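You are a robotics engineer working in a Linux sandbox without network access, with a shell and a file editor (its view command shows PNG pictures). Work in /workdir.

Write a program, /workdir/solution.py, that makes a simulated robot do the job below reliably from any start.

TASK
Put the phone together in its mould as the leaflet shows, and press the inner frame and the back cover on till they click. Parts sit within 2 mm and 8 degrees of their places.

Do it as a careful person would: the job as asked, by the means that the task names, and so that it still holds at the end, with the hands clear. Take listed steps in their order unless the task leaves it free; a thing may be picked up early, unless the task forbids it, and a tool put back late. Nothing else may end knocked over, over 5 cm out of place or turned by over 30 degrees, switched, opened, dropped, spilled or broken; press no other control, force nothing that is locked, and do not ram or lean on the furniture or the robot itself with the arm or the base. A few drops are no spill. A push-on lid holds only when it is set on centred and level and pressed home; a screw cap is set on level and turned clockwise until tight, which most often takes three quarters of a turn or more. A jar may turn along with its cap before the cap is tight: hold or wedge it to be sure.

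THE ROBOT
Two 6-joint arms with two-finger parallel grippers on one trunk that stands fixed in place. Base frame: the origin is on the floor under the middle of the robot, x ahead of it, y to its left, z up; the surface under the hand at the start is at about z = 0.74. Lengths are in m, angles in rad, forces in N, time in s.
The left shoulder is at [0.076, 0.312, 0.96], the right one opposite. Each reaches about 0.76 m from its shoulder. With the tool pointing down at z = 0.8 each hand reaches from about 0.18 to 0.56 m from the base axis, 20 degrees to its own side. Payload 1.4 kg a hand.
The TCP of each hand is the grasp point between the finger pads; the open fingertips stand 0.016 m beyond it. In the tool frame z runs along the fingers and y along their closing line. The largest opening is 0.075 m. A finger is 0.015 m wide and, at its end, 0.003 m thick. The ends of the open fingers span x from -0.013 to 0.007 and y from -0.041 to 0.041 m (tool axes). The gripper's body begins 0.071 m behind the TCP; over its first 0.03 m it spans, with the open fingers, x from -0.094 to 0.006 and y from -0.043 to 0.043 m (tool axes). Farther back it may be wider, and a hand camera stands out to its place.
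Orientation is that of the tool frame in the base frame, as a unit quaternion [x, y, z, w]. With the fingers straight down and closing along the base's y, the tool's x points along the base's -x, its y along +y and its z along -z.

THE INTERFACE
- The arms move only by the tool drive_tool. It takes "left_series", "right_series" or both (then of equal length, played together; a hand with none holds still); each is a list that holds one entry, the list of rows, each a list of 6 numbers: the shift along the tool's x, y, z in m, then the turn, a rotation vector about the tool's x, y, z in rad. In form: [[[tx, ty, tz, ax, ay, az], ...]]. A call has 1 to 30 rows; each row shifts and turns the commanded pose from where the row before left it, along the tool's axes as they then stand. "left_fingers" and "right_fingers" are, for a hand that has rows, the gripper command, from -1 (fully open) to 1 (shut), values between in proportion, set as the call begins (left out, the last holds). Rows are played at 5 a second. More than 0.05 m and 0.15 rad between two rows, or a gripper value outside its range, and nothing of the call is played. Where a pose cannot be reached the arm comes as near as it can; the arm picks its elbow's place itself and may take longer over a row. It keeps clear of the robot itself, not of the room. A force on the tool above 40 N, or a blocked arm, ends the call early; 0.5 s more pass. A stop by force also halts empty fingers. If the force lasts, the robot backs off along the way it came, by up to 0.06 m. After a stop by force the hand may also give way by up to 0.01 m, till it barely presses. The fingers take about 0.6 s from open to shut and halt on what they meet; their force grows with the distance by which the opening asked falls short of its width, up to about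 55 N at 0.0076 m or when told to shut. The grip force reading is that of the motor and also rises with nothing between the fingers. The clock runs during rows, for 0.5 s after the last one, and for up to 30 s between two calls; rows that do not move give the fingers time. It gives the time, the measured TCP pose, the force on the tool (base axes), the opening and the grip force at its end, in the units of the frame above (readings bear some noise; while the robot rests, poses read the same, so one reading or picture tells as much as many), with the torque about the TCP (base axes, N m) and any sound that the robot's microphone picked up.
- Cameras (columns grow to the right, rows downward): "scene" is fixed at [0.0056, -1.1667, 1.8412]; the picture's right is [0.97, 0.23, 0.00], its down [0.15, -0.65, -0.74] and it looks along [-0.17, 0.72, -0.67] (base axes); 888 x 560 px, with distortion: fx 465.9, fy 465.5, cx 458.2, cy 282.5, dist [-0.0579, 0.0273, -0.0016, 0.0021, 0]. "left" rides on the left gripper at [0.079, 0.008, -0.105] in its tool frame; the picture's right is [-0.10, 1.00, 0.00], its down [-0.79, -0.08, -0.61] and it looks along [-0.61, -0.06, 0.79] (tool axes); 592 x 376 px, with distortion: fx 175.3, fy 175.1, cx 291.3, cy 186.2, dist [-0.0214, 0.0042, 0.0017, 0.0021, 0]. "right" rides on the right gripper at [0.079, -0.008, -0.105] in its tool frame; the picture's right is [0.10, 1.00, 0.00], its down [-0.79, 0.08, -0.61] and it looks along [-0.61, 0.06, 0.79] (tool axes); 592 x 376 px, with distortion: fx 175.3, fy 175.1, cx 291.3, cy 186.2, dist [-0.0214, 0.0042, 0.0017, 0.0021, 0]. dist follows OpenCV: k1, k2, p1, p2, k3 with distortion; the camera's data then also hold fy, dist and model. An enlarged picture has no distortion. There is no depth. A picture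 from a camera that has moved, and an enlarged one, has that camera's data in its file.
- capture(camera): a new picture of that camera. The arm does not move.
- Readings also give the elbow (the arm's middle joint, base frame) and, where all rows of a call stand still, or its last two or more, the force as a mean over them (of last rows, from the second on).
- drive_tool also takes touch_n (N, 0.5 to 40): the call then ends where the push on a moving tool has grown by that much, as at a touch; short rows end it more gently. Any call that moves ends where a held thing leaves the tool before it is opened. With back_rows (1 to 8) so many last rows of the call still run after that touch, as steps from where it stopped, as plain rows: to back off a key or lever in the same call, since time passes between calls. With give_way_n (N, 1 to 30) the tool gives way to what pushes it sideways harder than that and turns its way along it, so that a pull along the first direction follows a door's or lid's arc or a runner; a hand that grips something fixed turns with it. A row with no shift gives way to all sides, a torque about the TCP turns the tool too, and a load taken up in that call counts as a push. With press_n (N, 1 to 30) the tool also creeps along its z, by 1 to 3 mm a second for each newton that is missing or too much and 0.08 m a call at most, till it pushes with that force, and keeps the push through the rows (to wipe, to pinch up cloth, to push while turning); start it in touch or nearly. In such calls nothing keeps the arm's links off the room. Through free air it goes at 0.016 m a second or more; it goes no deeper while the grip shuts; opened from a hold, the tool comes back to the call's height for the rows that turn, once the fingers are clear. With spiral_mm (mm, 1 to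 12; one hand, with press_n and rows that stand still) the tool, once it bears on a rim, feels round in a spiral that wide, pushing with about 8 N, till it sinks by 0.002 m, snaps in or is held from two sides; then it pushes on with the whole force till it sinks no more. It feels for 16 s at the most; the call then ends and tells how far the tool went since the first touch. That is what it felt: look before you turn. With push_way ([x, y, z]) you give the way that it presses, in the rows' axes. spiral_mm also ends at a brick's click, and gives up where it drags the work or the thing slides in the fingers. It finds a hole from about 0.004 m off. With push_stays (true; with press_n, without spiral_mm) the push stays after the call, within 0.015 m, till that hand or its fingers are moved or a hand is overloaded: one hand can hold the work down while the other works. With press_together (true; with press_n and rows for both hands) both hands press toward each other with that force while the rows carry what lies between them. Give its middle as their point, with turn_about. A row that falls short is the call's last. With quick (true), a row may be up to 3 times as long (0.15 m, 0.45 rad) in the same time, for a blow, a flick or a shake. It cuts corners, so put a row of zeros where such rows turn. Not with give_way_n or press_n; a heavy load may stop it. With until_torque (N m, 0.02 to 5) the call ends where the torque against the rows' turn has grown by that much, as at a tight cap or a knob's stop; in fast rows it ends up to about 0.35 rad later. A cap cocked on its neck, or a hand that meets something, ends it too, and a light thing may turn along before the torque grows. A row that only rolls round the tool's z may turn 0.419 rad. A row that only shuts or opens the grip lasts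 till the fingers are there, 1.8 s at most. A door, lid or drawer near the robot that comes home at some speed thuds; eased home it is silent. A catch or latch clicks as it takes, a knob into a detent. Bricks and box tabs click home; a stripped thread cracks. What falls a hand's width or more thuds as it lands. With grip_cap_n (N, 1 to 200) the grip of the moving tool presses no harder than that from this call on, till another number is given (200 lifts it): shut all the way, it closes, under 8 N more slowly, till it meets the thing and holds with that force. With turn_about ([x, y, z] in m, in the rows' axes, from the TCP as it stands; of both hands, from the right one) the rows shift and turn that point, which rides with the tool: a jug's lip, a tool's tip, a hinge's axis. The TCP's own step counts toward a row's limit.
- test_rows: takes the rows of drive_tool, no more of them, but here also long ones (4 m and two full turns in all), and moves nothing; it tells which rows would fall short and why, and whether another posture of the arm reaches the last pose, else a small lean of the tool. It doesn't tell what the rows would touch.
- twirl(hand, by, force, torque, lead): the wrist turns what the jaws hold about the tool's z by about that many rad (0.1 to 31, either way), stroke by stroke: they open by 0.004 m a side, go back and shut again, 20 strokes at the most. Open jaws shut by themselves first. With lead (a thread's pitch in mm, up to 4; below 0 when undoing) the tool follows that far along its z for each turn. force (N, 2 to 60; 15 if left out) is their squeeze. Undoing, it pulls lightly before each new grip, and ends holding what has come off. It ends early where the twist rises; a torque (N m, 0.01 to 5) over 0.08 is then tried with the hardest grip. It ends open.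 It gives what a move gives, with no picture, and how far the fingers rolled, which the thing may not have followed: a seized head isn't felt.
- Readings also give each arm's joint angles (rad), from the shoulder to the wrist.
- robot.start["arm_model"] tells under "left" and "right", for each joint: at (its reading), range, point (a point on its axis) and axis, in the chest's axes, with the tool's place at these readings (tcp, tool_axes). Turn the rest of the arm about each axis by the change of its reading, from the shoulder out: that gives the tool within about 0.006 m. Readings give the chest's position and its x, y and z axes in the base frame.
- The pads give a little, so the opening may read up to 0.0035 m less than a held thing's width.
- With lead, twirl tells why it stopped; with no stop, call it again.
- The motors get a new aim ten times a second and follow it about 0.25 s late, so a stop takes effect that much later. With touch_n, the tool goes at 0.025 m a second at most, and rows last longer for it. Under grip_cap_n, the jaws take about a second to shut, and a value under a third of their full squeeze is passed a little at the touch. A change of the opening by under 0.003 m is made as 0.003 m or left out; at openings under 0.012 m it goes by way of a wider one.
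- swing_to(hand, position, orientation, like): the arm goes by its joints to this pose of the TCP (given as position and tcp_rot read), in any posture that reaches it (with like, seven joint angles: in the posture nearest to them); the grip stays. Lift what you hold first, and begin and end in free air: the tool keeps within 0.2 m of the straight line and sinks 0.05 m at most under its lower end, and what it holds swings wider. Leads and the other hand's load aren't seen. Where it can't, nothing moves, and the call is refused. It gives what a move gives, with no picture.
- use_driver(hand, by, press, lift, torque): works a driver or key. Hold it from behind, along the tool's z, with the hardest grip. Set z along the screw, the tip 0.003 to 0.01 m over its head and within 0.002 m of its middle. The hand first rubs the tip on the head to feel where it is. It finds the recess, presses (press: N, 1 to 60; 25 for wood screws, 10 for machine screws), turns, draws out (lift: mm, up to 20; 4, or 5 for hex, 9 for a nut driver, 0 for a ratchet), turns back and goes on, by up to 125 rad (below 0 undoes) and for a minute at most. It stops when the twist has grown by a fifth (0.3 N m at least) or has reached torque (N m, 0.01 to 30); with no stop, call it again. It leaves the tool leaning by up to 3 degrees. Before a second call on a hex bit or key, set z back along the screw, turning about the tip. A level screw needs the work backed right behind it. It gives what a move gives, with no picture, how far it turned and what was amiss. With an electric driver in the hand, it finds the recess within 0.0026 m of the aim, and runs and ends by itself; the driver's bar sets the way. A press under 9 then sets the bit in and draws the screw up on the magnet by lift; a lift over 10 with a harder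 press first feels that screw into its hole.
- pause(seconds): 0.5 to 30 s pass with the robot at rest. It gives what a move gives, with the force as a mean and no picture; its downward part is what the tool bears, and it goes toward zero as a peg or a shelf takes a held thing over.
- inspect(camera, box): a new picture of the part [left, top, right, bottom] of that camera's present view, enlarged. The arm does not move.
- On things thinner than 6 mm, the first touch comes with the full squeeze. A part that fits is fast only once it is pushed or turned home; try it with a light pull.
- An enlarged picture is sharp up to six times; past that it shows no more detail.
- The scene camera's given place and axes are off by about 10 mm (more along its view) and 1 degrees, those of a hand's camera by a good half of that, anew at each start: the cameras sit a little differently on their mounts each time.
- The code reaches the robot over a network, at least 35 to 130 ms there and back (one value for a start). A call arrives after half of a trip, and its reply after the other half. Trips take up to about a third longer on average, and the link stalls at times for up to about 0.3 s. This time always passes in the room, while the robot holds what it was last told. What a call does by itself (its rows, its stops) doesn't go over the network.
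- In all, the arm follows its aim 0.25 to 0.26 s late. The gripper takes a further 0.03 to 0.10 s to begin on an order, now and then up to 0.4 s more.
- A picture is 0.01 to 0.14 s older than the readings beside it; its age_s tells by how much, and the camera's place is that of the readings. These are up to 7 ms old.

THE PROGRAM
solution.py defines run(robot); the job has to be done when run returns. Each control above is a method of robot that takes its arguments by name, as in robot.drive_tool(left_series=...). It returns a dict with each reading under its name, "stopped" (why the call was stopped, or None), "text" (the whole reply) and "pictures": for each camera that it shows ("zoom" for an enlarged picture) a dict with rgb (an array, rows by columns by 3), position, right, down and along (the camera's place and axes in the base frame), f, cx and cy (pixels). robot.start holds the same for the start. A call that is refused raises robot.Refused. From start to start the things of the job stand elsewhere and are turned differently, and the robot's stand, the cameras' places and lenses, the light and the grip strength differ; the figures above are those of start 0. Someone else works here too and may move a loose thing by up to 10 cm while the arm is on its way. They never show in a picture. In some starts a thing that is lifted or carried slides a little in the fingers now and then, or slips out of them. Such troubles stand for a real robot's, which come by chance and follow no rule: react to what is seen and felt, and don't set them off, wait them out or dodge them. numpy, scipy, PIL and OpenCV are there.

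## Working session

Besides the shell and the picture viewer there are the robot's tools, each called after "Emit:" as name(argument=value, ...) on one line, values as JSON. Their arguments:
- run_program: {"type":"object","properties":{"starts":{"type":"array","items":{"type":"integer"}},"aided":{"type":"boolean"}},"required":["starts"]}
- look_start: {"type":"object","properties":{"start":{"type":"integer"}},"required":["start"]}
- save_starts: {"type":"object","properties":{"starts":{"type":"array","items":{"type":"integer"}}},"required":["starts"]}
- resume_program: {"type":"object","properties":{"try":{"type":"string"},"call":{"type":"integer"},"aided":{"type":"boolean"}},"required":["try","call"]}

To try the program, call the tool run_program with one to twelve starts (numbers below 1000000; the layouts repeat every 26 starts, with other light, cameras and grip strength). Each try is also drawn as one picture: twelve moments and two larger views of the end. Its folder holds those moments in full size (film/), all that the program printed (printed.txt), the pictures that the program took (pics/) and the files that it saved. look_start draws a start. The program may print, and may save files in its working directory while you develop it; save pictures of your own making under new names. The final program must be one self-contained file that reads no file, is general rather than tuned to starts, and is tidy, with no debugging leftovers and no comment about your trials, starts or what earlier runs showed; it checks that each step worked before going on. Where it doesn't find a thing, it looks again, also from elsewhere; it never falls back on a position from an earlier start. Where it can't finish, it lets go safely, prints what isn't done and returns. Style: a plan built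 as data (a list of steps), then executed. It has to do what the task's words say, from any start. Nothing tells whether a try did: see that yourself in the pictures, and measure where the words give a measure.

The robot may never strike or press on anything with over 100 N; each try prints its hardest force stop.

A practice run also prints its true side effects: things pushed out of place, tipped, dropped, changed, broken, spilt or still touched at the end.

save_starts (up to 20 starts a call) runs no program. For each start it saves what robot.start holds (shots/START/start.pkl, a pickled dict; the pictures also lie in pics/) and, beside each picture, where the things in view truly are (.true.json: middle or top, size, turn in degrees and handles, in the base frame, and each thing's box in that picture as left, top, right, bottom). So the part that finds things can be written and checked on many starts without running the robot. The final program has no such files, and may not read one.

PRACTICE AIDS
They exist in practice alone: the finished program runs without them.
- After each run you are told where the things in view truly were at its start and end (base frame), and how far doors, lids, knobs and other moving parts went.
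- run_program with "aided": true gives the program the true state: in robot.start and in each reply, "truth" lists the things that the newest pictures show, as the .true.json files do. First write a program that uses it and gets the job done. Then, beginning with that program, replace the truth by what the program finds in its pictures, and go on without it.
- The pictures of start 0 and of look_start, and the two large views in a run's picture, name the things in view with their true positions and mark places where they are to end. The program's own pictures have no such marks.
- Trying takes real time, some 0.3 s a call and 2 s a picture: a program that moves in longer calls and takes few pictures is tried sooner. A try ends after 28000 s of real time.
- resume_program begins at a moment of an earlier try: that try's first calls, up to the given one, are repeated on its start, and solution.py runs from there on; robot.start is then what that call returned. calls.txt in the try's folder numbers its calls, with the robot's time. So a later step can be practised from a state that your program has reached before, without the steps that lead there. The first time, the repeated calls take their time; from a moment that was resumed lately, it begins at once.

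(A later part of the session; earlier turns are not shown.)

```bash
cd /workdir && grep -E "acquire|mould|PICK|closing|gripped|RELEASE|RESULT|Trouble" runs/015_start5/log.txt | cut -c1-200; echo; grep -E "acquire|mould|PICK|closing|gripped|RELEASE|RESULT|Trouble" runs/015_start8/log.txt | cut -c1-200; sed -n 6,17p runs/015_start8/log.txt
```

```text
acquire right True [0.09 -3.61 1.17 0.24 0.08 0.25] 1.00 359 [-16.67 16.67 0.00 0.00 0.00 3.00] [-15.13 17.49 1.41 1.35 -0.41 0.47]
acquire left True [-1.90 5.62 3.04 0.52 -0.03 0.60] 0.98 331 [16.67 0.00 0.00 0.00 0.00 0.00] [8.66 3.45 -0.01 -1.61 0.63 0.60]
mould ((0.97 1074) (0.54 593)) [-0.29 -20.19 0.16 0.10 0.03 0.02]
PICK logic board right [5.70 -1.20 1.90 0.00 0.00 90.00] 0.00 2.70
  closing at [-0.39 -1.12 -0.02 0.33 0.30 0.25]
  gripped 14.70 0.95 121 [1.00 0.20 0.01 0.05 0.65 0.10] tips in part [5.08 -1.83 2.51 -0.56 0.13 90.12]
  RELEASE logic board [-0.26 -0.04 2.97 0.02 -0.12 0.01]
  RESULT 0.79 126 [-0.19 0.23 -0.00 -0.33 0.14 -0.10]
  RESULT 0.89 178 [-0.14 -0.16 -0.00 -0.14 0.05 -0.43]
PICK charging board left [-7.20 -0.60 1.80 0.00 0.00 0.00] 0.00 3.00
  closing at [0.45 0.05 0.40 0.03 0.26 0.47]
  gripped 22.70 0.85 75 [0.23 0.28 -0.00 -0.05 -0.06 0.26] tips in part [-6.93 -1.03 1.91 0.07 0.20 0.30]
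  RELEASE charging board [0.25 -0.06 2.69 -0.17 -0.52 0.16]
  RESULT 0.87 96 [0.56 -0.05 -0.01 -0.05 0.75 0.07]
  RESULT 0.86 126 [0.17 -0.01 0.00 -0.07 0.08 0.24]
PICK large camera right [0.70 -0.00 1.80 0.00 0.00 180.00] 0.00 3.00
  closing at [-1.04 -0.44 -0.16 -0.29 1.03 0.01]
  gripped 13.80 1.00 56 [-0.66 0.44 0.00 -0.22 0.02 -1.39] tips in part [2.43 0.07 1.70 1.57 0.79 -178.43]
  RELEASE large camera [0.21 0.09 2.58 -1.30 1.37 0.27]
  RESULT 0.60 50 [-0.91 -1.11 0.00 0.08 0.06 3.23]
  RESULT 0.76 64 [-0.06 -0.53 -0.00 0.04 -0.05 0.62]
PICK small camera right [-0.00 -0.70 1.80 0.00 0.00 90.00] 0.00 2.70
  closing at [0.42 -0.14 0.20 0.41 -0.08 1.22]
  gripped 9.70 0.89 49 [0.27 0.09 -0.00 -0.03 -0.04 0.49] tips in part [-0.17 -0.21 2.03 0.44 0.23 90.75]
  RELEASE small camera [-0.12 0.04 3.41 0.26 -0.29 -1.09]
  RESULT 0.97 78 [-0.28 0.04 0.00 0.09 0.01 0.23]
  RESULT 0.85 68 [-0.19 -0.12 -0.00 -0.01 -0.01 -0.39]
PICK earpiece right [0.70 -0.00 1.80 0.00 0.00 180.00] 0.00 2.70
  closing at [0.85 0.34 -0.38 0.19 -0.13 -0.20]
  gripped 13.80 0.64 54 [-0.92 -0.11 0.00 0.28 0.04 2.03] tips in part [0.84 -0.20 1.52 0.17 0.76 177.78]
  RELEASE earpiece [0.30 -0.07 2.50 0.17 0.01 0.05]
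  RESULT 0.94 74 [0.07 -0.09 -0.00 -0.00 -0.04 -1.00]
  RESULT 0.93 93 [0.04 -0.03 -0.00 -0.01 0.01 -0.77]
PICK selfie camera right [-0.00 -0.70 1.80 0.00 0.00 90.00] 0.00 2.70
  closing at [-0.38 0.98 -0.04 0.06 -0.04 -0.12]
  gripped 6.50 0.62 30 [-1.03 0.36 -0.00 -0.16 -0.01 -0.02] tips in part [-0.11 -1.37 1.85 0.27 -0.15 89.91]
    raise Trouble(f"the {self.side} arm was stopped: {reason}")
<run_path>.Trouble: the right arm was stopped: stopped in row 10 (right hand): the held thing left the tool; the commanded pose is now the measured one

acquire right True [-4.07 0.19 -0.62 0.31 -0.19 0.30] 1.00 345 [16.67 16.67 0.00 0.00 0.00 1.00] [5.91 21.27 -0.83 -2.65 0.07 -0.57]
acquire left True [-0.43 2.54 -10.68 -0.12 -0.03 -0.02] 0.97 339 [16.67 -8.33 0.00 0.00 0.00 1.00] [6.33 -10.02 0.74 0.62 -0.72 0.91]
mould ((0.97 1077) (0.53 591)) [-0.16 -20.16 -0.07 -0.03 0.10 0.05]
PICK logic board right [5.70 -1.20 1.90 0.00 0.00 90.00] 0.00 2.70
  closing at [0.50 0.97 0.21 0.20 0.27 0.07]
  gripped 14.80 0.99 128 [0.16 -0.08 -0.03 -0.70 -0.42 -0.09] tips in part [4.93 -0.63 1.85 0.87 0.04 90.18]
  RELEASE logic board [-0.10 -0.20 2.84 -0.13 0.10 -0.09]
  RESULT 0.81 129 [-0.20 0.11 0.00 0.24 0.19 0.37]
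  RESULT 0.68 136 [-0.10 -0.28 0.01 0.26 0.20 0.02]
PICK charging board left [-7.20 -0.60 1.80 0.00 0.00 0.00] 0.00 3.00
  closing at [0.43 0.18 -0.32 0.05 -0.32 0.49]
  gripped 22.60 0.91 78 [0.48 0.14 -0.00 0.27 -0.15 -0.04] tips in part [-7.40 -1.02 1.76 -0.29 0.02 0.58]
  RELEASE charging board [0.08 0.08 2.46 -0.32 -0.07 0.38]
  RESULT 0.89 93 [0.57 -0.38 -0.00 -0.02 0.50 0.04]
  RESULT 0.91 133 [0.28 -0.35 -0.01 0.07 0.02 0.17]
PICK large camera right [0.70 -0.00 1.80 0.00 0.00 180.00] 0.00 3.00
  closing at [-0.97 -0.76 -0.20 -0.34 0.24 0.13]
  gripped 13.90 0.59 33 [-1.98 0.66 0.00 -0.08 0.25 -0.71] tips in part [3.65 0.13 1.56 0.85 0.67 -179.16]
  RELEASE large camera [-0.31 -0.26 3.19 0.98 -1.11 0.07]
  RESULT 0.87 61 [0.46 0.01 -0.00 0.06 -0.02 -0.05]
  RESULT 0.79 66 [0.25 -0.01 0.00 0.01 -0.03 2.22]
PICK small camera right [-0.00 -0.70 1.80 0.00 0.00 90.00] 0.00 2.70
  closing at [0.73 0.30 0.27 0.13 -0.24 0.36]
  gripped 9.90 0.98 52 [-0.60 1.39 -0.00 -0.35 -0.31 1.31] tips in part [0.30 -1.19 2.05 0.80 -0.14 89.06]
  RELEASE small camera [-0.24 -0.14 3.00 -0.20 -0.10 0.24]
  RESULT 0.95 76 [-0.18 0.36 -0.00 -0.08 -0.00 0.37]
  RESULT 0.54 43 [-0.21 0.05 -0.00 -0.03 0.00 0.35]
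PICK earpiece right [0.70 -0.00 1.80 0.00 0.00 180.00] 0.00 2.70
  closing at [-0.33 -0.52 0.25 -0.26 0.01 -1.01]
  gripped 13.90 0.71 59 [-0.59 0.34 -0.00 -0.13 -0.52 -1.26] tips in part [1.50 0.05 1.75 -0.95 0.59 -179.80]
  RELEASE earpiece [0.13 -0.35 2.82 0.34 -0.79 0.33]
  RESULT 0.90 72 [0.16 -0.40 -0.00 -0.08 -0.15 0.51]
  RESULT 0.97 97 [0.03 -0.14 -0.00 -0.03 0.09 0.30]
PICK selfie camera right [-0.00 -0.70 1.80 0.00 0.00 90.00] 0.00 2.70
  closing at [-0.71 0.42 0.16 -0.07 -0.28 -0.45]
  gripped 7.00 0.58 29 [-0.95 1.89 0.00 -0.08 -0.14 0.84] tips in part [0.52 -3.34 2.12 0.29 -0.20 88.70]
  RELEASE selfie camera [0.14 -0.36 3.40 -0.27 0.01 -0.65]
  RESULT 0.72 53 [0.48 0.57 0.00 0.04 -0.01 0.12]
  RESULT 0.78 62 [0.48 -0.57 0.00 0.02 -0.01 2.76]
PICK motor left [-0.00 -0.70 1.80 0.00 0.00 90.00] 0.00 3.00
  closing at [-0.52 0.49 0.29 0.20 -0.08 0.22]
  gripped 8.40 0.85 39 [-0.12 1.93 -0.00 -0.69 0.08 -0.00] tips in part [0.08 -3.30 2.10 1.00 -0.37 90.18]
  RELEASE motor [-0.12 0.09 3.01 0.12 -0.01 -0.11]
  RESULT 1.00 64 [-0.08 -0.12 0.00 0.13 -0.01 -0.00]
  RESULT 0.62 40 [-0.04 0.13 -0.00 -0.04 0.01 0.00]
PICK loudspeaker left [-0.70 0.00 1.80 0.00 0.00 0.00] 0.00 7.10
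  closing at [0.30 -0.53 0.21 0.59 0.57 -1.33]
  gripped 17.70 0.85 78 [0.37 -0.15 -0.02 0.26 0.24 -0.87] tips in part [-0.87 -0.05 2.32 0.32 0.42 -0.50]
  RELEASE loudspeaker [-0.22 0.00 5.88 0.29 0.17 -0.11]
  RESULT 0.68 71 [0.51 -0.14 0.00 -0.03 -0.21 -0.35]
  RESULT 0.89 103 [0.19 0.10 -0.01 0.05 0.14 -0.78]
PICK battery left [1.37 0.00 1.80 0.00 0.00 0.00] 15.00 4.50
  closing at [-0.24 0.75 -0.22 0.31 0.06 0.52]
  gripped 54.80 1.00 201 [0.74 1.25 -0.04 -0.22 -0.20 0.13] tips in part [0.69 0.03 3.25 0.59 0.15 0.44]
  RELEASE battery [-0.14 -0.24 2.57 -0.18 -0.05 0.08]
  RESULT 0.86 185 [0.18 -0.27 -0.01 -0.28 0.07 0.13]
  RESULT 0.81 174 [-0.63 -0.24 -0.01 -0.56 0.69 0.12]
PICK inner frame left [-0.70 0.00 0.50 0.00 0.00 0.00] 0.00 2.70
  closing at [-0.08 0.11 0.14 0.01 -0.30 -0.06]
  gripped 66.70 0.68 192 [0.15 0.46 -0.07 -0.04 0.49 -0.20] tips in part [-0.72 0.01 1.17 0.19 -0.80 0.13]
  RELEASE inner frame [0.18 0.24 2.89 0.39 -0.18 -0.06]
  RESULT 0.76 225 [0.53 0.01 0.52 -0.29 -0.14 0.07]
  RESULT 0.66 168 [1.76 0.08 -0.15 -0.27 0.99 -0.03]
mould ((0.97 1077) (0.53 591)) [-0.16 -20.16 -0.07 -0.03 0.10 0.05]
logic board ((0.78 150.17 -75.14 2.93) (0.36 150.90 -89.81 2.98) (0.35 40.57 11.98 0.81))
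charging board ((0.79 -140.29 -75.24 -4.05) (0.79 -140.28 -75.24 -4.02) (0.45 -24.82 102.62 2.56))
large camera ((0.90 140.11 -15.23 6.29) (0.90 140.11 -15.23 6.29) (0.48 18.41 67.75 2.89))
small camera ((0.89 200.12 -15.15 -2.96) (0.60 142.28 -63.92 -5.35) (0.59 211.80 105.00 -12.03))
earpiece ((0.85 205.10 -100.13 -4.05) (0.57 11.72 71.25 1.56) (0.55 4.07 70.84 2.03))
selfie camera ((0.87 205.10 -60.15 1.14) (0.61 -140.50 -15.86 15.76) (0.61 -140.50 -15.86 15.76))
motor ((0.78 -140.17 -15.18 0.05) (0.78 -140.17 -15.18 0.05) (0.61 -140.16 -15.16 0.05))
loudspeaker ((0.84 -200.17 -75.27 5.89) (0.48 62.76 0.68 0.19) (0.47 62.77 2.29 0.35))
battery ((0.69 -0.28 88.35 2.90) (0.68 -0.27 88.34 2.89) (0.38 -105.79 75.05 0.08))
inner frame ((0.76 -147.99 84.32 -0.11) (0.41 -50.22 89.67 1.57) (0.33 -144.73 92.28 -9.91))
back cover ((0.82 148.11 85.19 0.02) (0.41 19.37 -36.85 0.09) (0.38 -41.93 89.58 2.69))
```

```bash
cd /workdir && wc -l src/*.py && cat src/00_head.py src/10_edges.py
```

```text
   72 src/00_head.py
  335 src/10_edges.py
  185 src/20_models.py
  111 src/30_kin.py
  200 src/40_arm.py
  206 src/50_bench.py
  147 src/60_job.py
   46 src/90_dev.py
 1302 total
"""Puts the phone together in its mould, in the order of the leaflet.

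The arms' readings are too coarse for pockets with 0.3 mm of play, so every pose that matters is
measured by fitting edge models of the mould, the parts and the fingers to hand camera pictures.
Lengths are in mm and angles in rad. The work frame has its origin in the middle of the mould's
plate, x toward the camera end and z up.
"""
import functools
import itertools
from dataclasses import dataclass

import cv2
import numpy as np
from scipy.ndimage import gaussian_filter1d
from scipy.spatial import ConvexHull
from scipy.spatial.transform import Rotation

DEG = np.pi / 180


# ---------------------------------------------------------------- poses as 4 x 4 matrices

def pose(shift=(0, 0, 0), turn=(0, 0, 0)):
    T = np.eye(4)
    T[:3, :3] = cv2.Rodrigues(np.array(turn, float))[0]
    T[:3, 3] = shift
    return T


def flat(x, y, z, yaw=0.0):
    return pose((x, y, z), (0, 0, yaw))


def from_axes(axes, origin):
    u, _, vt = np.linalg.svd(np.array(axes, float).T)
    T = np.eye(4)
    T[:3, :3], T[:3, 3] = u @ vt, origin
    return T


def inv(T):
    S = np.eye(4)
    S[:3, :3] = T[:3, :3].T
    S[:3, 3] = -T[:3, :3].T @ T[:3, 3]
    return S


def carry(T, points):
    return np.asarray(points, float) @ T[:3, :3].T + T[:3, 3]


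def twist(T):
    """The shift and the rotation vector of a pose."""
    return np.r_[T[:3, 3], Rotation.from_matrix(T[:3, :3]).as_rotvec()]


def yaw_of(T):
    return np.arctan2(T[1, 0], T[0, 0])


def wrap(angle, period=2 * np.pi):
    return (angle + period / 2) % period - period / 2


def unit(v):
    return v / np.maximum(np.linalg.norm(v, axis=-1, keepdims=True), 1e-9)


def about(T, point, turn):
    """The pose T, turned by a rotation vector about a point."""
    return pose(point) @ pose(turn=turn) @ pose(-np.asarray(point, float)) @ T


# ---------------------------------------------------------------- edge models

# How the colour changes on leaving a shape, as weights of red, green and blue. ANY takes any change.
DARK, BRIGHT, WARM, COOL, RED, GREEN, ANY = range(7)
CUES = np.array([[1, 1, 1], [-1, -1, -1], [-1.8, 0, 1.5], [1.8, 0, -1.5], [-1.5, 1.5, 1], [1, -2, 1.5], [0, 0, 0]],
                np.float32) / 3


@dataclass
class Edges:
    """Samples along outlines. Each has three corners of its cross-section, of which the
    outermost as seen from the camera makes the edge."""
    corners: np.ndarray
    normals: np.ndarray
    tangents: np.ndarray
    cues: np.ndarray

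    def __add__(self, other):
        return Edges(*(np.concatenate(pair) for pair in zip(vars(self).values(), vars(other).values())))

    def __getitem__(self, keep):
        return Edges(*(column[keep] for column in vars(self).values()))

    @property
    def radius(self):
        return np.linalg.norm(self.corners[:, 0, :2], axis=1).max()

    def thinned(self, count):
        return self[np.unique(np.linspace(0, len(self.cues) - 1, count).astype(int))]

    def moved(self, T):
        return Edges(carry(T, self.corners), self.normals @ T[:3, :3].T, self.tangents @ T[:3, :3].T, self.cues)

    def seen_from(self, eye):
        outward = np.einsum("nkc,nc->nk", unit(self.corners - eye), self.normals)
        return self.corners[np.arange(len(outward)), outward.argmax(1)]


def edges(points, normals, section, cue):
    """section: (outward offset, height) of the corners of the outline's cross-section."""
    section = np.array((list(section) * 3)[:3], float)
    normals = np.c_[normals, np.zeros(len(normals))]
    corners = np.c_[points, np.zeros(len(points))][:, None] + normals[:, None] * section[None, :, :1]
    corners[..., 2] = section[:, 1]
    return Edges(corners, normals, np.cross(normals, (0, 0, 1)), np.full(len(points), cue))


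def line(a, b, normal, section, cue, step=1.5):
    count = max(2, int(np.hypot(b[0] - a[0], b[1] - a[1]) / step) + 1)
    return edges(np.linspace(a, b, count), np.tile(normal, (count, 1)), section, cue)


def rect(x, y, w, h, section, cue, trim=0.8, step=1.5, sides="NSEW", hole=False):
    found = []
    for side in sides:
        n = np.array({"N": (0, 1), "S": (0, -1), "E": (1, 0), "W": (-1, 0)}[side], float)
        middle = np.array([x, y]) + n * (w / 2, h / 2)
        half = np.abs(n[::-1]) * (w / 2 - trim, h / 2 - trim)
        found.append(line(middle - half, middle + half, -n if hole else n, section, cue, step))
    return join(found)


def patch(x0, x1, y0, y1, section, cue, trim=0.8, step=1.2, sides="NSEW"):
    return rect((x0 + x1) / 2, (y0 + y1) / 2, x1 - x0, y1 - y0, section, cue, trim, step, sides)


def disc(x, y, diameter, section, cue, count=20):
    a = np.arange(count) * 2 * np.pi / count
    normals = np.c_[np.cos(a), np.sin(a)]
    return edges((x, y) + normals * diameter / 2, normals, section, cue)


def ridge(a, b, normal, count):
    """A dark edge in space from a to b, without its very ends."""
    points = np.linspace(a, b, count + 2)[1:-1]
    tangent = unit(np.subtract(b, a))
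    normal = unit(normal - tangent * (tangent @ normal))
    return Edges(np.stack([points] * 3, 1), np.tile(normal, (count, 1)), np.tile(tangent, (count, 1)),
                 np.full(count, DARK))


def join(items):
    items = list(items)
    return sum(items[1:], items[0])


def area(x0, x1, y0, y1, z, count=4):
    return np.array([(x, y, z) for x in np.linspace(x0, x1, count) for y in np.linspace(y0, y1, count)])


def ring(w, h, z, count=5):
    points = area(-w / 2, w / 2, -h / 2, h / 2, z, count)
    return points[np.isclose(np.abs(points[:, :2]), (w / 2, h / 2)).any(1)]


def block(x, y, w, h, z0, z1):
    """A box as half-spaces: rows (n, d) with n . p + d <= 0 inside."""
    return np.array([[1, 0, 0, -x - w / 2], [-1, 0, 0, x - w / 2], [0, 1, 0, -y - h / 2],
                     [0, -1, 0, y - h / 2], [0, 0, 1, -z1], [0, 0, -1, z0]], float)


def hull(points):
    return np.unique(ConvexHull(points).equations.round(6), axis=0)


def placed(solids, T):
    back = inv(T)
    return [solid @ back for solid in solids]


def gap(points, solids):
    """About how far the nearest of the points lies outside the solids."""
    return min(((points @ solid[:, :3].T + solid[:, 3]).max(1).min() for solid in solids), default=np.inf)


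def hidden(points, eye, solids, margin=0.3):
    """Which points have one of the convex solids between them and the eye."""
    rays = eye - points
    blocked = np.zeros(len(points), bool)
    for solid in solids:
        height = points @ solid[:, :3].T + solid[:, 3] - margin
        rate = rays @ solid[:, :3].T
        t = -height / np.where(np.abs(rate) < 1e-9, 1e-9, rate)
        enter = np.where(rate < 0, t, 0).max(1).clip(0)
        leave = np.where(rate >= 0, t, 1).min(1)
        blocked |= enter < leave
    return blocked


# ---------------------------------------------------------------- fitting models to pictures

def likeness(rgb, colour):
    """From 0 to 1, how well pixels go with a colour, allowing for shade and colour cast."""
    total, due = rgb.sum(-1) + 40, sum(colour) + 40
    tint = ((rgb + 13) / total[..., None] - (np.array(colour) + 13) / due) / 0.13
    return np.exp(-0.5 * ((tint ** 2).sum(-1) + (np.log(total / due) / 0.7) ** 2)).astype(np.float32)


class Picture:
    """A picture without distortion; points are given in the camera's frame."""

    def __init__(self, data):
        self.f, self.centre = data["f"], np.array([data["cx"], data["cy"]])
        self.rgb = np.asarray(data["rgb"], np.float32)
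        self.size = np.array(self.rgb.shape[1::-1])

    def project(self, points):
        return self.centre + self.f * points[..., :2] / np.maximum(points[..., 2:], 1e-3)

    def shows(self, points, border=0.0):
        uv = self.project(points)
        return (points[..., 2] > 20) & (uv >= border).all(-1) & (uv <= self.size - 1 - border).all(-1)

    def sample(self, uv, blur=0.0):
        rgb = cv2.GaussianBlur(self.rgb, (0, 0), blur) if blur else self.rgb
        flat_uv = uv.reshape(len(uv), -1, 2).astype(np.float32)
        colours = cv2.remap(rgb, flat_uv, None, cv2.INTER_LINEAR, borderMode=cv2.BORDER_REPLICATE)
        return colours.reshape(uv.shape[:-1] + (3,))


class Probe:
    """The colour steps across a model's edges in one picture, within reach (mm) of where they are due."""
    STEP = 0.5

    def __init__(self, picture, points, model, T, reach):
        seen = carry(T, points)
        uv = picture.project(seen)
        along = unit(picture.project(carry(T, points + 0.1 * model.tangents)) - uv)
        across = along[:, ::-1] * (1, -1)
        outward = picture.project(carry(T, points + 0.1 * model.normals)) - uv
        across *= np.sign((outward * across).sum(1, keepdims=True))
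        self.scale = picture.f / seen[:, 2]
        towards = (np.c_[across, -(across * seen[:, :2]).sum(1) / seen[:, 2]] * self.scale[:, None]) @ T[:3, :3]
        # How far (px) each sample moves across its edge with a shift or turn of the model in its own frame.
        self.slopes = np.c_[towards, np.cross(points, towards)]
        self.reach = np.maximum(reach * self.scale, 1.5)
        count = int(np.ceil((min(self.reach.max(), 120) + 3) / self.STEP))
        self.offsets = np.arange(-count, count + 1) * self.STEP
        spots = uv[:, None] + self.offsets[:, None] * across[:, None]
        colours = sum(picture.sample(spots + k * along[:, None]) for k in (-2, -1, 0, 1, 2)) / 5
        change = gaussian_filter1d(colours, 1.3, axis=1, order=1, mode="nearest") / self.STEP
        self.rise = np.where(model.cues[:, None] == ANY, np.sqrt((change ** 2).mean(2)),
                             np.einsum("nkc,nc->nk", change, CUES[model.cues]))
        self.contrast = self.rise / (gaussian_filter1d(colours.mean(2), 4, axis=1, mode="nearest") + 15)
        self.contrast[((spots < 1) | (spots > picture.size - 2)).any(2)] = 0

    def matches(self):
        """For each sample the offset (px) of the best step, and whether there is a clear one."""
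        rows = np.arange(len(self.scale))
        peak = np.zeros_like(self.rise, bool)
        peak[:, 1:-1] = (self.rise[:, 1:-1] > self.rise[:, :-2]) & (self.rise[:, 1:-1] >= self.rise[:, 2:])
        away = np.abs(self.offsets) / self.reach[:, None]
        worth = np.where(peak & (away <= 1), np.minimum(self.contrast, 0.25) * (1 - 0.5 * away), 0)
        best = worth.argmax(1).clip(1, len(self.offsets) - 2)
        before, at, after = (self.rise[rows, best + k] for k in (-1, 0, 1))
        fine = np.clip((before - after) / np.minimum(2 * (before - 2 * at + after), -1e-6), -0.5, 0.5)
        return self.offsets[best] + fine * self.STEP, (worth[rows, best] > 0.02) & (at > 1.5)

    def support(self, moves, blur):
        """For each small move of the model (rows of twists), how well its samples then lie on steps."""
        width = max(1, int(round(blur * np.median(self.scale) / self.STEP))) * 2 + 1
        worth = cv2.dilate(np.minimum(self.contrast / 0.08, 1).clip(0).astype(np.float32), np.ones((1, width), np.uint8))
        worth -= worth.mean(1, keepdims=True)
        columns = np.rint((moves @ self.slopes.T - self.offsets[0]) / self.STEP).astype(int)
        return worth[np.arange(len(self.scale)), columns.clip(0, len(self.offsets) - 1)].sum(1)


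@dataclass
class Fit:
    """A pose, the share and the count of edge samples that bear it out, and its covariance."""
    T: np.ndarray
    share: float = 0.0
    count: int = 0
    doubt: np.ndarray = None


def covariance(doubt):
    return np.diag(np.square(doubt)) if np.ndim(doubt) == 1 else doubt


@dataclass
class Sight:
    """Pictures from one place. T takes the frame in which models are posed to the camera's frame;
    solids, in the camera's frame, may hide them."""
    pictures: list
    T: np.ndarray
    solids: list

    def probes(self, model, T, reach):
        T = self.T @ T
        points = model.seen_from(inv(T)[:3, 3])
        free = ~hidden(carry(T, points), np.zeros(3), self.solids)
        made = []
        for picture in sorted(self.pictures, key=lambda p: -p.f):
            inside = free & picture.shows(carry(T, points), 4)
            if inside.any():
                made.append(Probe(picture, points[inside], model[inside], T, reach))
                free &= ~inside
        return made

    def search(self, model, T, reach, turn=0.0, cell=0.5):
        """Shifts the model in its own plane, and turns it, to where most of its edges are met."""
        steps = np.arange(-reach, reach + cell / 2, cell)
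        turns = np.linspace(-turn, turn, 2 * int(turn * model.radius / cell / 2) + 1) * (turn * model.radius > 2 * cell)
        moves = np.array([(x, y, 0, 0, 0, a) for x in steps for y in steps for a in turns])
        found = self.probes(model.thinned(200), T, 1.5 * reach + turn * model.radius)
        if not found:
            return T
        best = moves[sum(p.support(moves, 0.7 * cell) for p in found).argmax()]
        return T @ pose(best[:3], best[3:])

    def fit(self, model, T, doubt, reaches=(1.2, 0.7, 0.4), prior=None):
        """Refines the pose T of a model. doubt: how far it may lie from the prior pose (T if none is given),
        along and about the model's axes."""
        prior, doubt = T if prior is None else prior, covariance(doubt)
        stiffness = np.linalg.inv(doubt)
        for reach in reaches:
            found = self.probes(model, T, reach)
            if not found:
                return Fit(prior, doubt=doubt)
            offsets, clear = (np.concatenate(x) for x in zip(*(p.matches() for p in found)))
            slopes = np.concatenate([p.slopes for p in found])
            scale = np.concatenate([p.scale for p in found])
            noise = np.hypot(0.3, 0.1 * scale)
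            strayed, move = twist(inv(prior) @ T), np.zeros(6)
            for width in (reach, reach / 2, reach / 3, reach / 4, reach / 4):
                miss = (offsets - slopes @ move) / np.maximum(width * scale, 0.5)
                weights = clear / (1 + miss ** 2) ** 2 / noise ** 2 / 4
                normal = slopes.T @ (slopes * weights[:, None]) + stiffness
                move = np.linalg.solve(normal, slopes.T @ (weights * offsets) - stiffness @ strayed)
            T = T @ pose(move[:3], move[3:])
        met = clear & (np.abs(offsets - slopes @ move) < np.maximum(0.2 * scale, 0.7))
        return Fit(T, met.mean(), int(met.sum()), np.linalg.inv(normal))

    def top_view(self, middle, half, z, scale):
        """A square of the plane at height z as seen from above, and where in it something is seen."""
        steps = np.arange(-half, half + 1) / scale
        x, y = np.meshgrid(middle[0] + steps, middle[1] + steps)
        points = carry(self.T, np.dstack([x, y, np.full_like(x, z)]))
        view, seen = np.zeros(x.shape + (3,), np.float32), np.zeros(x.shape, bool)
        for picture in sorted(self.pictures, key=lambda p: p.f):
            inside = picture.shows(points, 1)
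            if inside.any():
                blur = max(0.4 * picture.f / np.median(points[inside, 2]) / scale, 0.3)
                view[inside] = picture.sample(picture.project(points), blur)[inside]
                seen |= inside
        coarse = points[::4, ::4]
        blocked = hidden(coarse.reshape(-1, 3), np.zeros(3), self.solids, 1.5).reshape(coarse.shape[:2])
        seen &= ~np.kron(blocked, np.ones((4, 4), bool))[:len(x), :len(x)]
        return view, cv2.erode(seen.astype(np.uint8), np.ones((5, 5), np.uint8))

    def locate(self, model, paint, middle, reach, z, yaws, scale):
        """The few level poses at height z, within reach of middle, in which a model's edges and its paint (pairs of
        a colour and points) are best met, the best first. scale (px/mm) sets how nearly they have to be met."""
        model, eye = model.thinned(70), inv(self.T)[:3, 3]
        level = z + model.corners[..., 2].mean()
        inner, margin = int(reach * scale), int((model.radius + 8) * scale) + 1
        view, seen = self.top_view(middle, inner + margin, level, scale)
        size = 2 * inner + 1
        light = cv2.GaussianBlur(view.mean(2), (0, 0), 2.5) + 15
        slope = [cv2.Sobel(view, -1, *d) * (seen / light / 8)[..., None] for d in ((1, 0), (0, 1))]
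        painted = [likeness(view, colour) * seen / len(points) / len(paint) for colour, points in paint]

        @functools.lru_cache(None)
        def steps(cue, way):
            c, s = np.cos(way * np.pi / 12), np.sin(way * np.pi / 12)
            across, along = c * slope[0] + s * slope[1], c * slope[1] - s * slope[0]
            if cue == ANY:
                step = np.sqrt((across ** 2).mean(2)) - np.sqrt((along ** 2).mean(2))
            else:
                step = across @ CUES[cue] - np.abs(along @ CUES[cue])
            met = cv2.dilate((step / (step.clip(0) + 0.04)).clip(0).astype(np.float32), np.ones((2, 2), np.uint8))
            return (met - 0.5 * cv2.blur(met, (13, 13))) / len(model.cues)

        def window(layer, point):
            ray = point - eye
            spot = (eye + ray * (level - eye[2]) / ray[2])[:2] - middle
            u, v = np.rint(spot * scale + margin + 0.25).astype(int).clip(0, 2 * margin)
            return layer[v:v + size, u:u + size]

        scores = []
        for yaw in yaws:
            T = flat(*middle, z, yaw)
            posed = model.moved(T)
            ways = np.rint(np.arctan2(posed.normals[:, 1], posed.normals[:, 0]) * 12 / np.pi).astype(int) % 24
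            scores.append(sum(window(steps(*kind), p) for p, *kind in zip(posed.seen_from(eye), posed.cues, ways))
                          + sum(window(layer, p) for layer, (_, ps) in zip(painted, paint) for p in carry(T, ps)))
        best, turns, found = np.max(scores, 0).astype(np.float32) / 2, np.argmax(scores, 0), []
        for _ in range(3):
            _, top, _, (u, v) = cv2.minMaxLoc(best)
            found.append(Fit(flat(*(middle + (np.array([u, v]) - inner) / scale), z, yaws[turns[v, u]]), top))
            cv2.circle(best, (u, v), int(model.radius * scale / 2) + 2, 0, -1)
        return found
```

```bash
cd /workdir && cat src/20_models.py src/30_kin.py
```

```text
# ---------------------------------------------------------------- the phone

TABLE, MAT, PEDESTAL, FLOOR, RIB_TOP, RIM_TOP, GUIDE_TOP = -13.0, -10.0, -3.0, 2.0, 3.8, 4.5, 10.0
PLAY = 0.3
BLUE, METAL, BLACK = (15, 75, 170), (150, 158, 172), (36, 38, 44)
CORNERS = list(itertools.product((-1, 1), repeat=2))


@dataclass(eq=False)
class Part:
    """A part's frame has its origin in the middle of its underside."""
    name: str
    size: tuple
    place: tuple
    marks: Edges        # edges on its top, which show against any ground
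    outline: Edges
    paint: list
    symmetry: int = 1   # how many of its turns look alike; 0 for all
    ribs: str = ""      # the sides on which its pocket's rib stands free
    low: float = 1.8    # the height at which the fingertips take it
    core: tuple = None  # middle and size of what they take it by, if not by its outline

    @property
    def edges(self):
        return self.marks + self.outline

    @property
    def seat(self):
        return flat(*self.place)

    @property
    def solid(self):
        return block(0, 0, *self.size[:2], 0, self.size[2])


def logic_board():
    shields = [patch(-2.95, 13, *span, [(0, 3.1)], ANY) for span in ((4.6, 16.5), (-17.5, 1.4))]
    plugs = [patch(-13.5, -11.87, *span, [(0, 2.1)], WARM, 0.5, sides="NSE") for span in ((7.4, 14.6), (-4.7, 2.6))]
    return Part("logic board", (30, 39, 3.5), (45, -11, FLOOR), join(shields + plugs),
                rect(0, 0, 30, 39, [(0, 0), (0, 1)], GREEN, 2),
                [((45, 95, 65), area(-13, -5, -18, 18, 1)), (METAL, area(-1, 11, -15, 14, 3))],
                ribs="NE", low=1.9, core=(5.7, -0.5, 17.7, 35))


def charging_board():
    marks = (patch(-11.9, -0.9, 5.1, 10.9, [(0, 0.9), (0, 4)], DARK, step=0.7, sides="NSE")
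             + patch(-12, -5.2, -12.1, -4.4, [(0, 1.7), (0, 3.2)], ANY, 1.5, 0.7, "NSE"))
    return Part("charging board", (24, 28, 4), (-59, 16.5, FLOOR), marks,
                rect(0, 0, 24, 28, [(0, 0), (0, 0.9)], WARM, 2, 1),
                [((190, 140, 50), area(1, 10, -12, 12, 1)), (BLACK, area(-10, -2, 6.5, 9.5, 4, 2))],
                ribs="S", core=(-6.5, -0.6, 11, 23))


def camera(name, width, height, can, lens, x, y, ribs):
    return Part(name, (width, width, height), (x, y, FLOOR), disc(0, 0, lens, [(0, can), (0, height)], DARK, 32),
                rect(0, 0, width, width, [(0, can)], ANY, step=width / 14),
                [(BLACK, ring(0.58 * lens, 0.58 * lens, height, 3)), (METAL, ring(0.78 * width, 0.78 * width, can, 2))],
                4, ribs)


def sounder(name, size, plate, x, y):
    return Part(name, (*size, 4), (x, y, FLOOR), rect(0, 0, *plate, [(0, 4)], BRIGHT, 1.3, sum(plate) / 35),
                rect(0, 0, *size, [(0, 0.4), (0, 3.6)], DARK, 1.2, sum(size) / 30),
                [(BLACK, ring(*np.add(size, plate) / 2, 4)), (METAL, ring(*np.multiply(plate, 0.6), 4, 3))], 2, "N")


def motor():
    return Part("motor", (10, 10, 4), (-59, -4.7, FLOOR), disc(0, 0, 7.54, [(0, 4.1)], RED, 32),
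                disc(0, 0, 10, [(0, 3.6)], ANY, 32), [((145, 35, 35), area(-2, 2, -2, 2, 4))], 0, "EW")


def battery():
    marks = patch(-5.37, 25, -22.5, -13.44, [(0, 3.95)], BRIGHT) + rect(33, 9, 4, 36, [(0, 4)], WARM, 0, 1, "W")
    outline = (rect(-2, 0, 66, 55.6, [(0, 0.3), (0, 3.7)], DARK, 2, 2, "NSW")
               + rect(33, 0, 4, 56, [(0, 0), (0, 4)], WARM, 2, 2, "E"))
    return Part("battery", (70, 56, 4), (-8, 0, FLOOR), marks, outline,
                [(BLACK, area(-31, 27, -9, 24, 4)), ((190, 165, 50), area(33, 33, 0, 25, 4))])


def inner_frame():
    contacts = [rect(x, y, 3.25, 2.3, [(0, 4)], WARM, 0.5, 1) for x in (-68, -50, 67.5) for y in (-5.8, -25.8)]
    outline = (rect(0, 0, 150, 68, [(0, 0.5), (0, 3.3)], DARK, 9, 3)
               + rect(-8.27, 0, 71.8, 64.9, [(0, 3), (0, 3.8)], DARK, 7, 3, "EW", True))
    return Part("inner frame", (150, 68, 4), (0, 0, RIM_TOP),
                join(contacts) + patch(34.6, 58.7, -24.8, 1.2, [(0, 4)], BRIGHT), outline,
                [((42, 48, 90), np.r_[area(-71, -48, 0, 28, 4), area(31, 70, 5, 9, 4)]),
                 ((105, 112, 150), area(38, 55, -21, -2, 4))], low=0.5)


def back_cover():
    marks = (patch(34.67, 72.4, 9.68, 30.4, [(0, 1.5), (0, 3.4)], ANY, 4.5)
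             + disc(45, 21, 9, [(0, 3.6)], BRIGHT) + disc(63.5, 21, 12.15, [(0, 3.6)], BRIGHT))
    return Part("back cover", (150, 68, 1.5), (0, 0, RIM_TOP + 4), marks,
                rect(0, 0, 150, 68, [(0, 0), (0, 1.5)], WARM, 9, 2.5),
                [((200, 105, 60), area(-68, 68, -28, 4, 1.5, 5)), (BLACK, area(53, 55, 12, 29, 3.4, 3))], low=-1.2)


INNER_PARTS = [
    logic_board(), charging_board(),
    camera("large camera", 15, 5.5, 4.27, 11.9, 63.5, 21, "SW"),
    camera("small camera", 11, 5, 3.62, 8.4, 45, 21, "NSEW"),
    sounder("earpiece", (8.5, 15), (5.43, 10.74), 67.5, -21),
    camera("selfie camera", 8, 4, 3.1, 5.55, 67.5, -3.5, "NS"),
    motor(), sounder("loudspeaker", (24, 19), (15.1, 13.5), -59, -21.5), battery(),
]
FRAME, COVER = inner_frame(), back_cover()
GUIDES = [solid for a, b in CORNERS for solid in (block(69 * a, 37.3 * b, 24.6, 6, 0, GUIDE_TOP),
                                                  block(78.3 * a, 28.8 * b, 6, 23, 0, GUIDE_TOP))]


def guide_edges():
    wall, found = [(0, 0), (0, GUIDE_TOP)], []
    for a, b in CORNERS:
        found += [line((58 * a, 40.3 * b), (79 * a, 40.3 * b), (0, b), wall, DARK, 2),
                  line((81.3 * a, 18.5 * b), (81.3 * a, 38 * b), (a, 0), wall, DARK, 2),
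                  line((56.7 * a, 37.3 * b), (56.7 * a, 39.5 * b), (-a, 0), wall, DARK, 1),
                  line((78.3 * a, 17.4 * b), (80.5 * a, 17.4 * b), (0, -b), wall, DARK, 1)]
    return join(found)


def chassis_edges():
    found = [rect(-8, 16 * side, 60, 9, [(0, FLOOR + 0.05)], BRIGHT, step=2) for side in (-1, 1)]
    found.append(rect(0, 0, 150, 68, [(0, 0), (0, RIM_TOP - 0.8), (-0.7, RIM_TOP - 0.1)], DARK, trim=20, step=2.5))
    for part in INNER_PARTS:
        box = (*part.place[:2], part.size[0] + 2 * PLAY, part.size[1] + 2 * PLAY)
        step = 1.2 + part.size[0] / 40
        found.append(rect(*box, [(0, FLOOR), (0, FLOOR + 1.3), (-0.6, RIB_TOP)], DARK, 1.2, step, hole=True))
        if part.ribs:
            found.append(rect(*box, [(1, FLOOR), (1, RIB_TOP)], DARK, 0.5, step, part.ribs))
    return join(found)


PLATE = rect(0, 0, 184, 102, [(-0.87, -0.2), (-0.1, -0.97)], WARM, trim=8, step=2.5)
MOULD, CHASSIS = PLATE + guide_edges(), chassis_edges()
PLATE_PAINT = [(METAL, ring(172, 92, 0)), (BLUE, ring(205, 122, MAT))]
MAT_EDGE = rect(0, 0, 480.16, 270.25, [(0, TABLE), (0, -11.15)], COOL, trim=10, step=3)
MAT_PAINT = [(BLUE, ring(440, 230, MAT, 7)), (BLUE, ring(360, 160, MAT))]


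# ---------------------------------------------------------------- the hand, in the tool's frame

TIP, FRONT, WIDEST = 16.0, 5.05, 75.0
DOWN = pose(turn=(0, np.pi, 0))
# Cross-sections of a finger: z, the x of its back, its thickness.
FINGER = np.array([(TIP, -6.52, 2.69), (-11.7, -29.7, 7.53), (-30, -45, 14.95), (-71, -80, 32)])


def finger_corners(opening, side, section):
    z, back, thickness = FINGER[section]
    pad = opening / 2 + 0.13
    return np.array([(x, side * y, z) for x in (FRONT, back) for y in (pad, pad + thickness)])


def finger_edges(opening):
    found = []
    for side in (-1, 1):
        tip, knee, root = (finger_corners(opening, side, k) for k in range(3))
        outward = np.array([0.0, side, 0])
        found += [ridge(tip[1], knee[1], outward, 20), ridge(knee[1], root[1], outward, 20),
                  ridge(tip[0], tip[1], np.array([0.5, 0, 1]), 6),
                  ridge(tip[0], tip[2], -outward, 10), ridge(tip[2], knee[2], -outward, 20)]
    return join(found)


def finger_points(closed, opened):
    """Points of the space that the fingers' ends sweep between two openings."""
    points = []
    for z in TIP - np.array([0, 1.5, 3, 5, 8, 12, 20]):
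        back, thickness = (np.interp(-z, -FINGER[:, 0], FINGER[:, k]) for k in (1, 2))
        points.append(area(back, FRONT, closed / 2, opened / 2 + thickness, z, 5))
    return np.concatenate(points + [p * (1, -1, 1) for p in points])


def hand_solids(opening):
    fingers = [hull(np.r_[finger_corners(opening, side, k), finger_corners(opening, side, k + 1)])
               for side in (-1, 1) for k in range(3)]
    return fingers + [block(-44, 0, 100, 90, -200, -71)]


def camera_mount(side):
    s = 1 if side == "right" else -1
    return from_axes([[0.0967 * s, 0.9953, 0], [-0.7871, 0.0768 * s, -0.6121], [-0.6092, 0.0588 * s, 0.7908]],
                     (79, -7.4 * s, -104.75))


# ---------------------------------------------------------------- kinematics

class Chain:
    """The six joints of an arm, as its readings describe them."""
    JOINTS = [0, 1, 3, 4, 5, 6]

    def __init__(self, start, side):
        model = start["arm_model"][side]
        chest = pose(1000 * np.array(start["chest position"]))
        self.zero = np.array(model["at"])[self.JOINTS]
        self.low, self.high = np.array(model["range"])[self.JOINTS].T
        self.points = carry(chest, 1000 * np.array(model["point"])[self.JOINTS])
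        self.axes = unit(np.array(model["axis"])[self.JOINTS])
        self.tool = chest @ from_axes(model["tool_axes"], 1000 * np.array(model["tcp"]))

    def links(self, q):
        T, frames = np.eye(4), []
        for point, axis, angle in zip(self.points, self.axes, q - self.zero):
            step = pose(turn=axis * angle)
            step[:3, 3] = point - step[:3, :3] @ point
            T = T @ step
            frames.append(T)
        return np.array(frames)

    def forward(self, q):
        return self.links(q)[-1] @ self.tool

    def with_slopes(self, q):
        """The tool's pose, and its shift and turn (base axes) for each joint."""
        frames = self.links(q)
        T = frames[-1] @ self.tool
        axes = np.einsum("nij,nj->ni", frames[:, :3, :3], self.axes)
        points = np.einsum("nij,nj->ni", frames[:, :3, :3], self.points) + frames[:, :3, 3]
        return T, np.r_[np.cross(axes, T[:3, 3] - points).T, axes.T]

    def guess(self, T):
        """A posture with the elbow up from which to solve for T."""
        out = T[:2, 3] - self.points[0, :2]
        bearing, way = np.arctan2(out[1], out[0]), np.sign(self.axes[0, 2])
        return np.array([bearing * way, 0.9, 1.2, 1.0, np.pi / 2, wrap(bearing - yaw_of(T) - np.pi) * way])

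    def solve(self, goal, q=None):
        """Joint angles for a tool pose, or None if it is out of reach."""
        q = self.guess(goal) if q is None else np.array(q, float)
        weights = np.array([1, 1, 1, 200, 200, 200])
        for _ in range(25):
            T, slopes = self.with_slopes(q)
            turn = cv2.Rodrigues(goal[:3, :3] @ T[:3, :3].T)[0].ravel()
            miss = np.r_[goal[:3, 3] - T[:3, 3], turn] * weights
            if np.abs(miss).max() < 0.005:
                return q
            slopes = slopes * weights[:, None]
            step = np.linalg.solve(slopes.T @ slopes + np.eye(6), slopes.T @ miss)
            q = q + step / max(1, np.abs(step).max() / 0.4)
        return None

    def room(self, q):
        """How far (rad) a posture is from the joints' ends and from a stretched elbow."""
        return -1.0 if q is None else min((q - self.low).min(), (self.high - q).min(), q[2] - 0.3)


class Errors:
    """A Kalman filter for the way in which an arm's true pose in the work frame differs from its readings.
    Its state: the joints' offsets, their sag under the arm's weight, their play, and the work frame's place."""
    OFFSET, SAG, SLOP, WORK = slice(0, 6), slice(6, 12), slice(12, 18), slice(18, 22)

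    def __init__(self, chain, work):
        self.chain, self.work, self.last = chain, work, None
        self.x = np.zeros(22)
        self.x[self.SLOP] = np.array([0.15, 0, 0, 0.05, 0.09, 0.05]) * DEG
        self.P = covariance(np.r_[[1.2 * DEG] * 5, 4 * DEG, [0.8 * DEG] * 6, np.array([5, 1, 1, 5, 3, 5]) * DEG / 100,
                                  20, 20, 3, 5 * DEG])

    def frame(self, x=None):
        return self.work @ flat(*(self.x if x is None else x)[self.WORK])

    def offsets(self, q, x):
        return x[self.OFFSET] + x[self.SAG] * self.chain.with_slopes(q)[1][2] / 400

    def slop(self, lag, x=None):
        return (self.x if x is None else x)[self.SLOP] * np.tanh(lag / (0.2 * DEG))

    def tool(self, q, lag=0.0, x=None):
        x = self.x if x is None else x
        return inv(self.frame(x)) @ self.chain.forward(q + self.offsets(q, x) + self.slop(lag, x))

    def posture(self, T, near=None):
        """The joint readings at which the tool truly has the pose T, or None."""
        true = self.chain.solve(self.frame() @ T, None if near is None else near + self.offsets(near, self.x))
        if true is None:
            return None
        return true - self.offsets(true - self.offsets(true, self.x), self.x)

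    def expect(self, q, lag):
        """Lets the doubt grow with the way since the last sighting. Returns the tool's pose, and the covariance of
        the work frame's pose as seen from it."""
        way = np.zeros(6) if self.last is None else np.abs(q - self.last)
        self.P[self.OFFSET, self.OFFSET] += covariance(0.04 * DEG + 0.2 * DEG * np.sqrt(way + 0.2 * way.max()))
        self.last, T = q, self.tool(q, lag)
        self.H = np.array([twist(T @ inv(self.tool(q, lag, self.x + e))) for e in 1e-5 * np.eye(22)]).T / 1e-5
        return T, self.H @ self.P @ self.H.T

    def learn(self, q, lag, T, doubt):
        """Takes in a sighting of the tool at T, to which the expected doubt has shrunk."""
        before = self.H @ self.P @ self.H.T
        gain = self.P @ self.H.T @ np.linalg.inv(before)
        for _ in range(4):
            self.x = self.x + gain @ twist(self.tool(q, lag) @ inv(T))
        self.P = self.P - gain @ (before - doubt) @ gain.T
```

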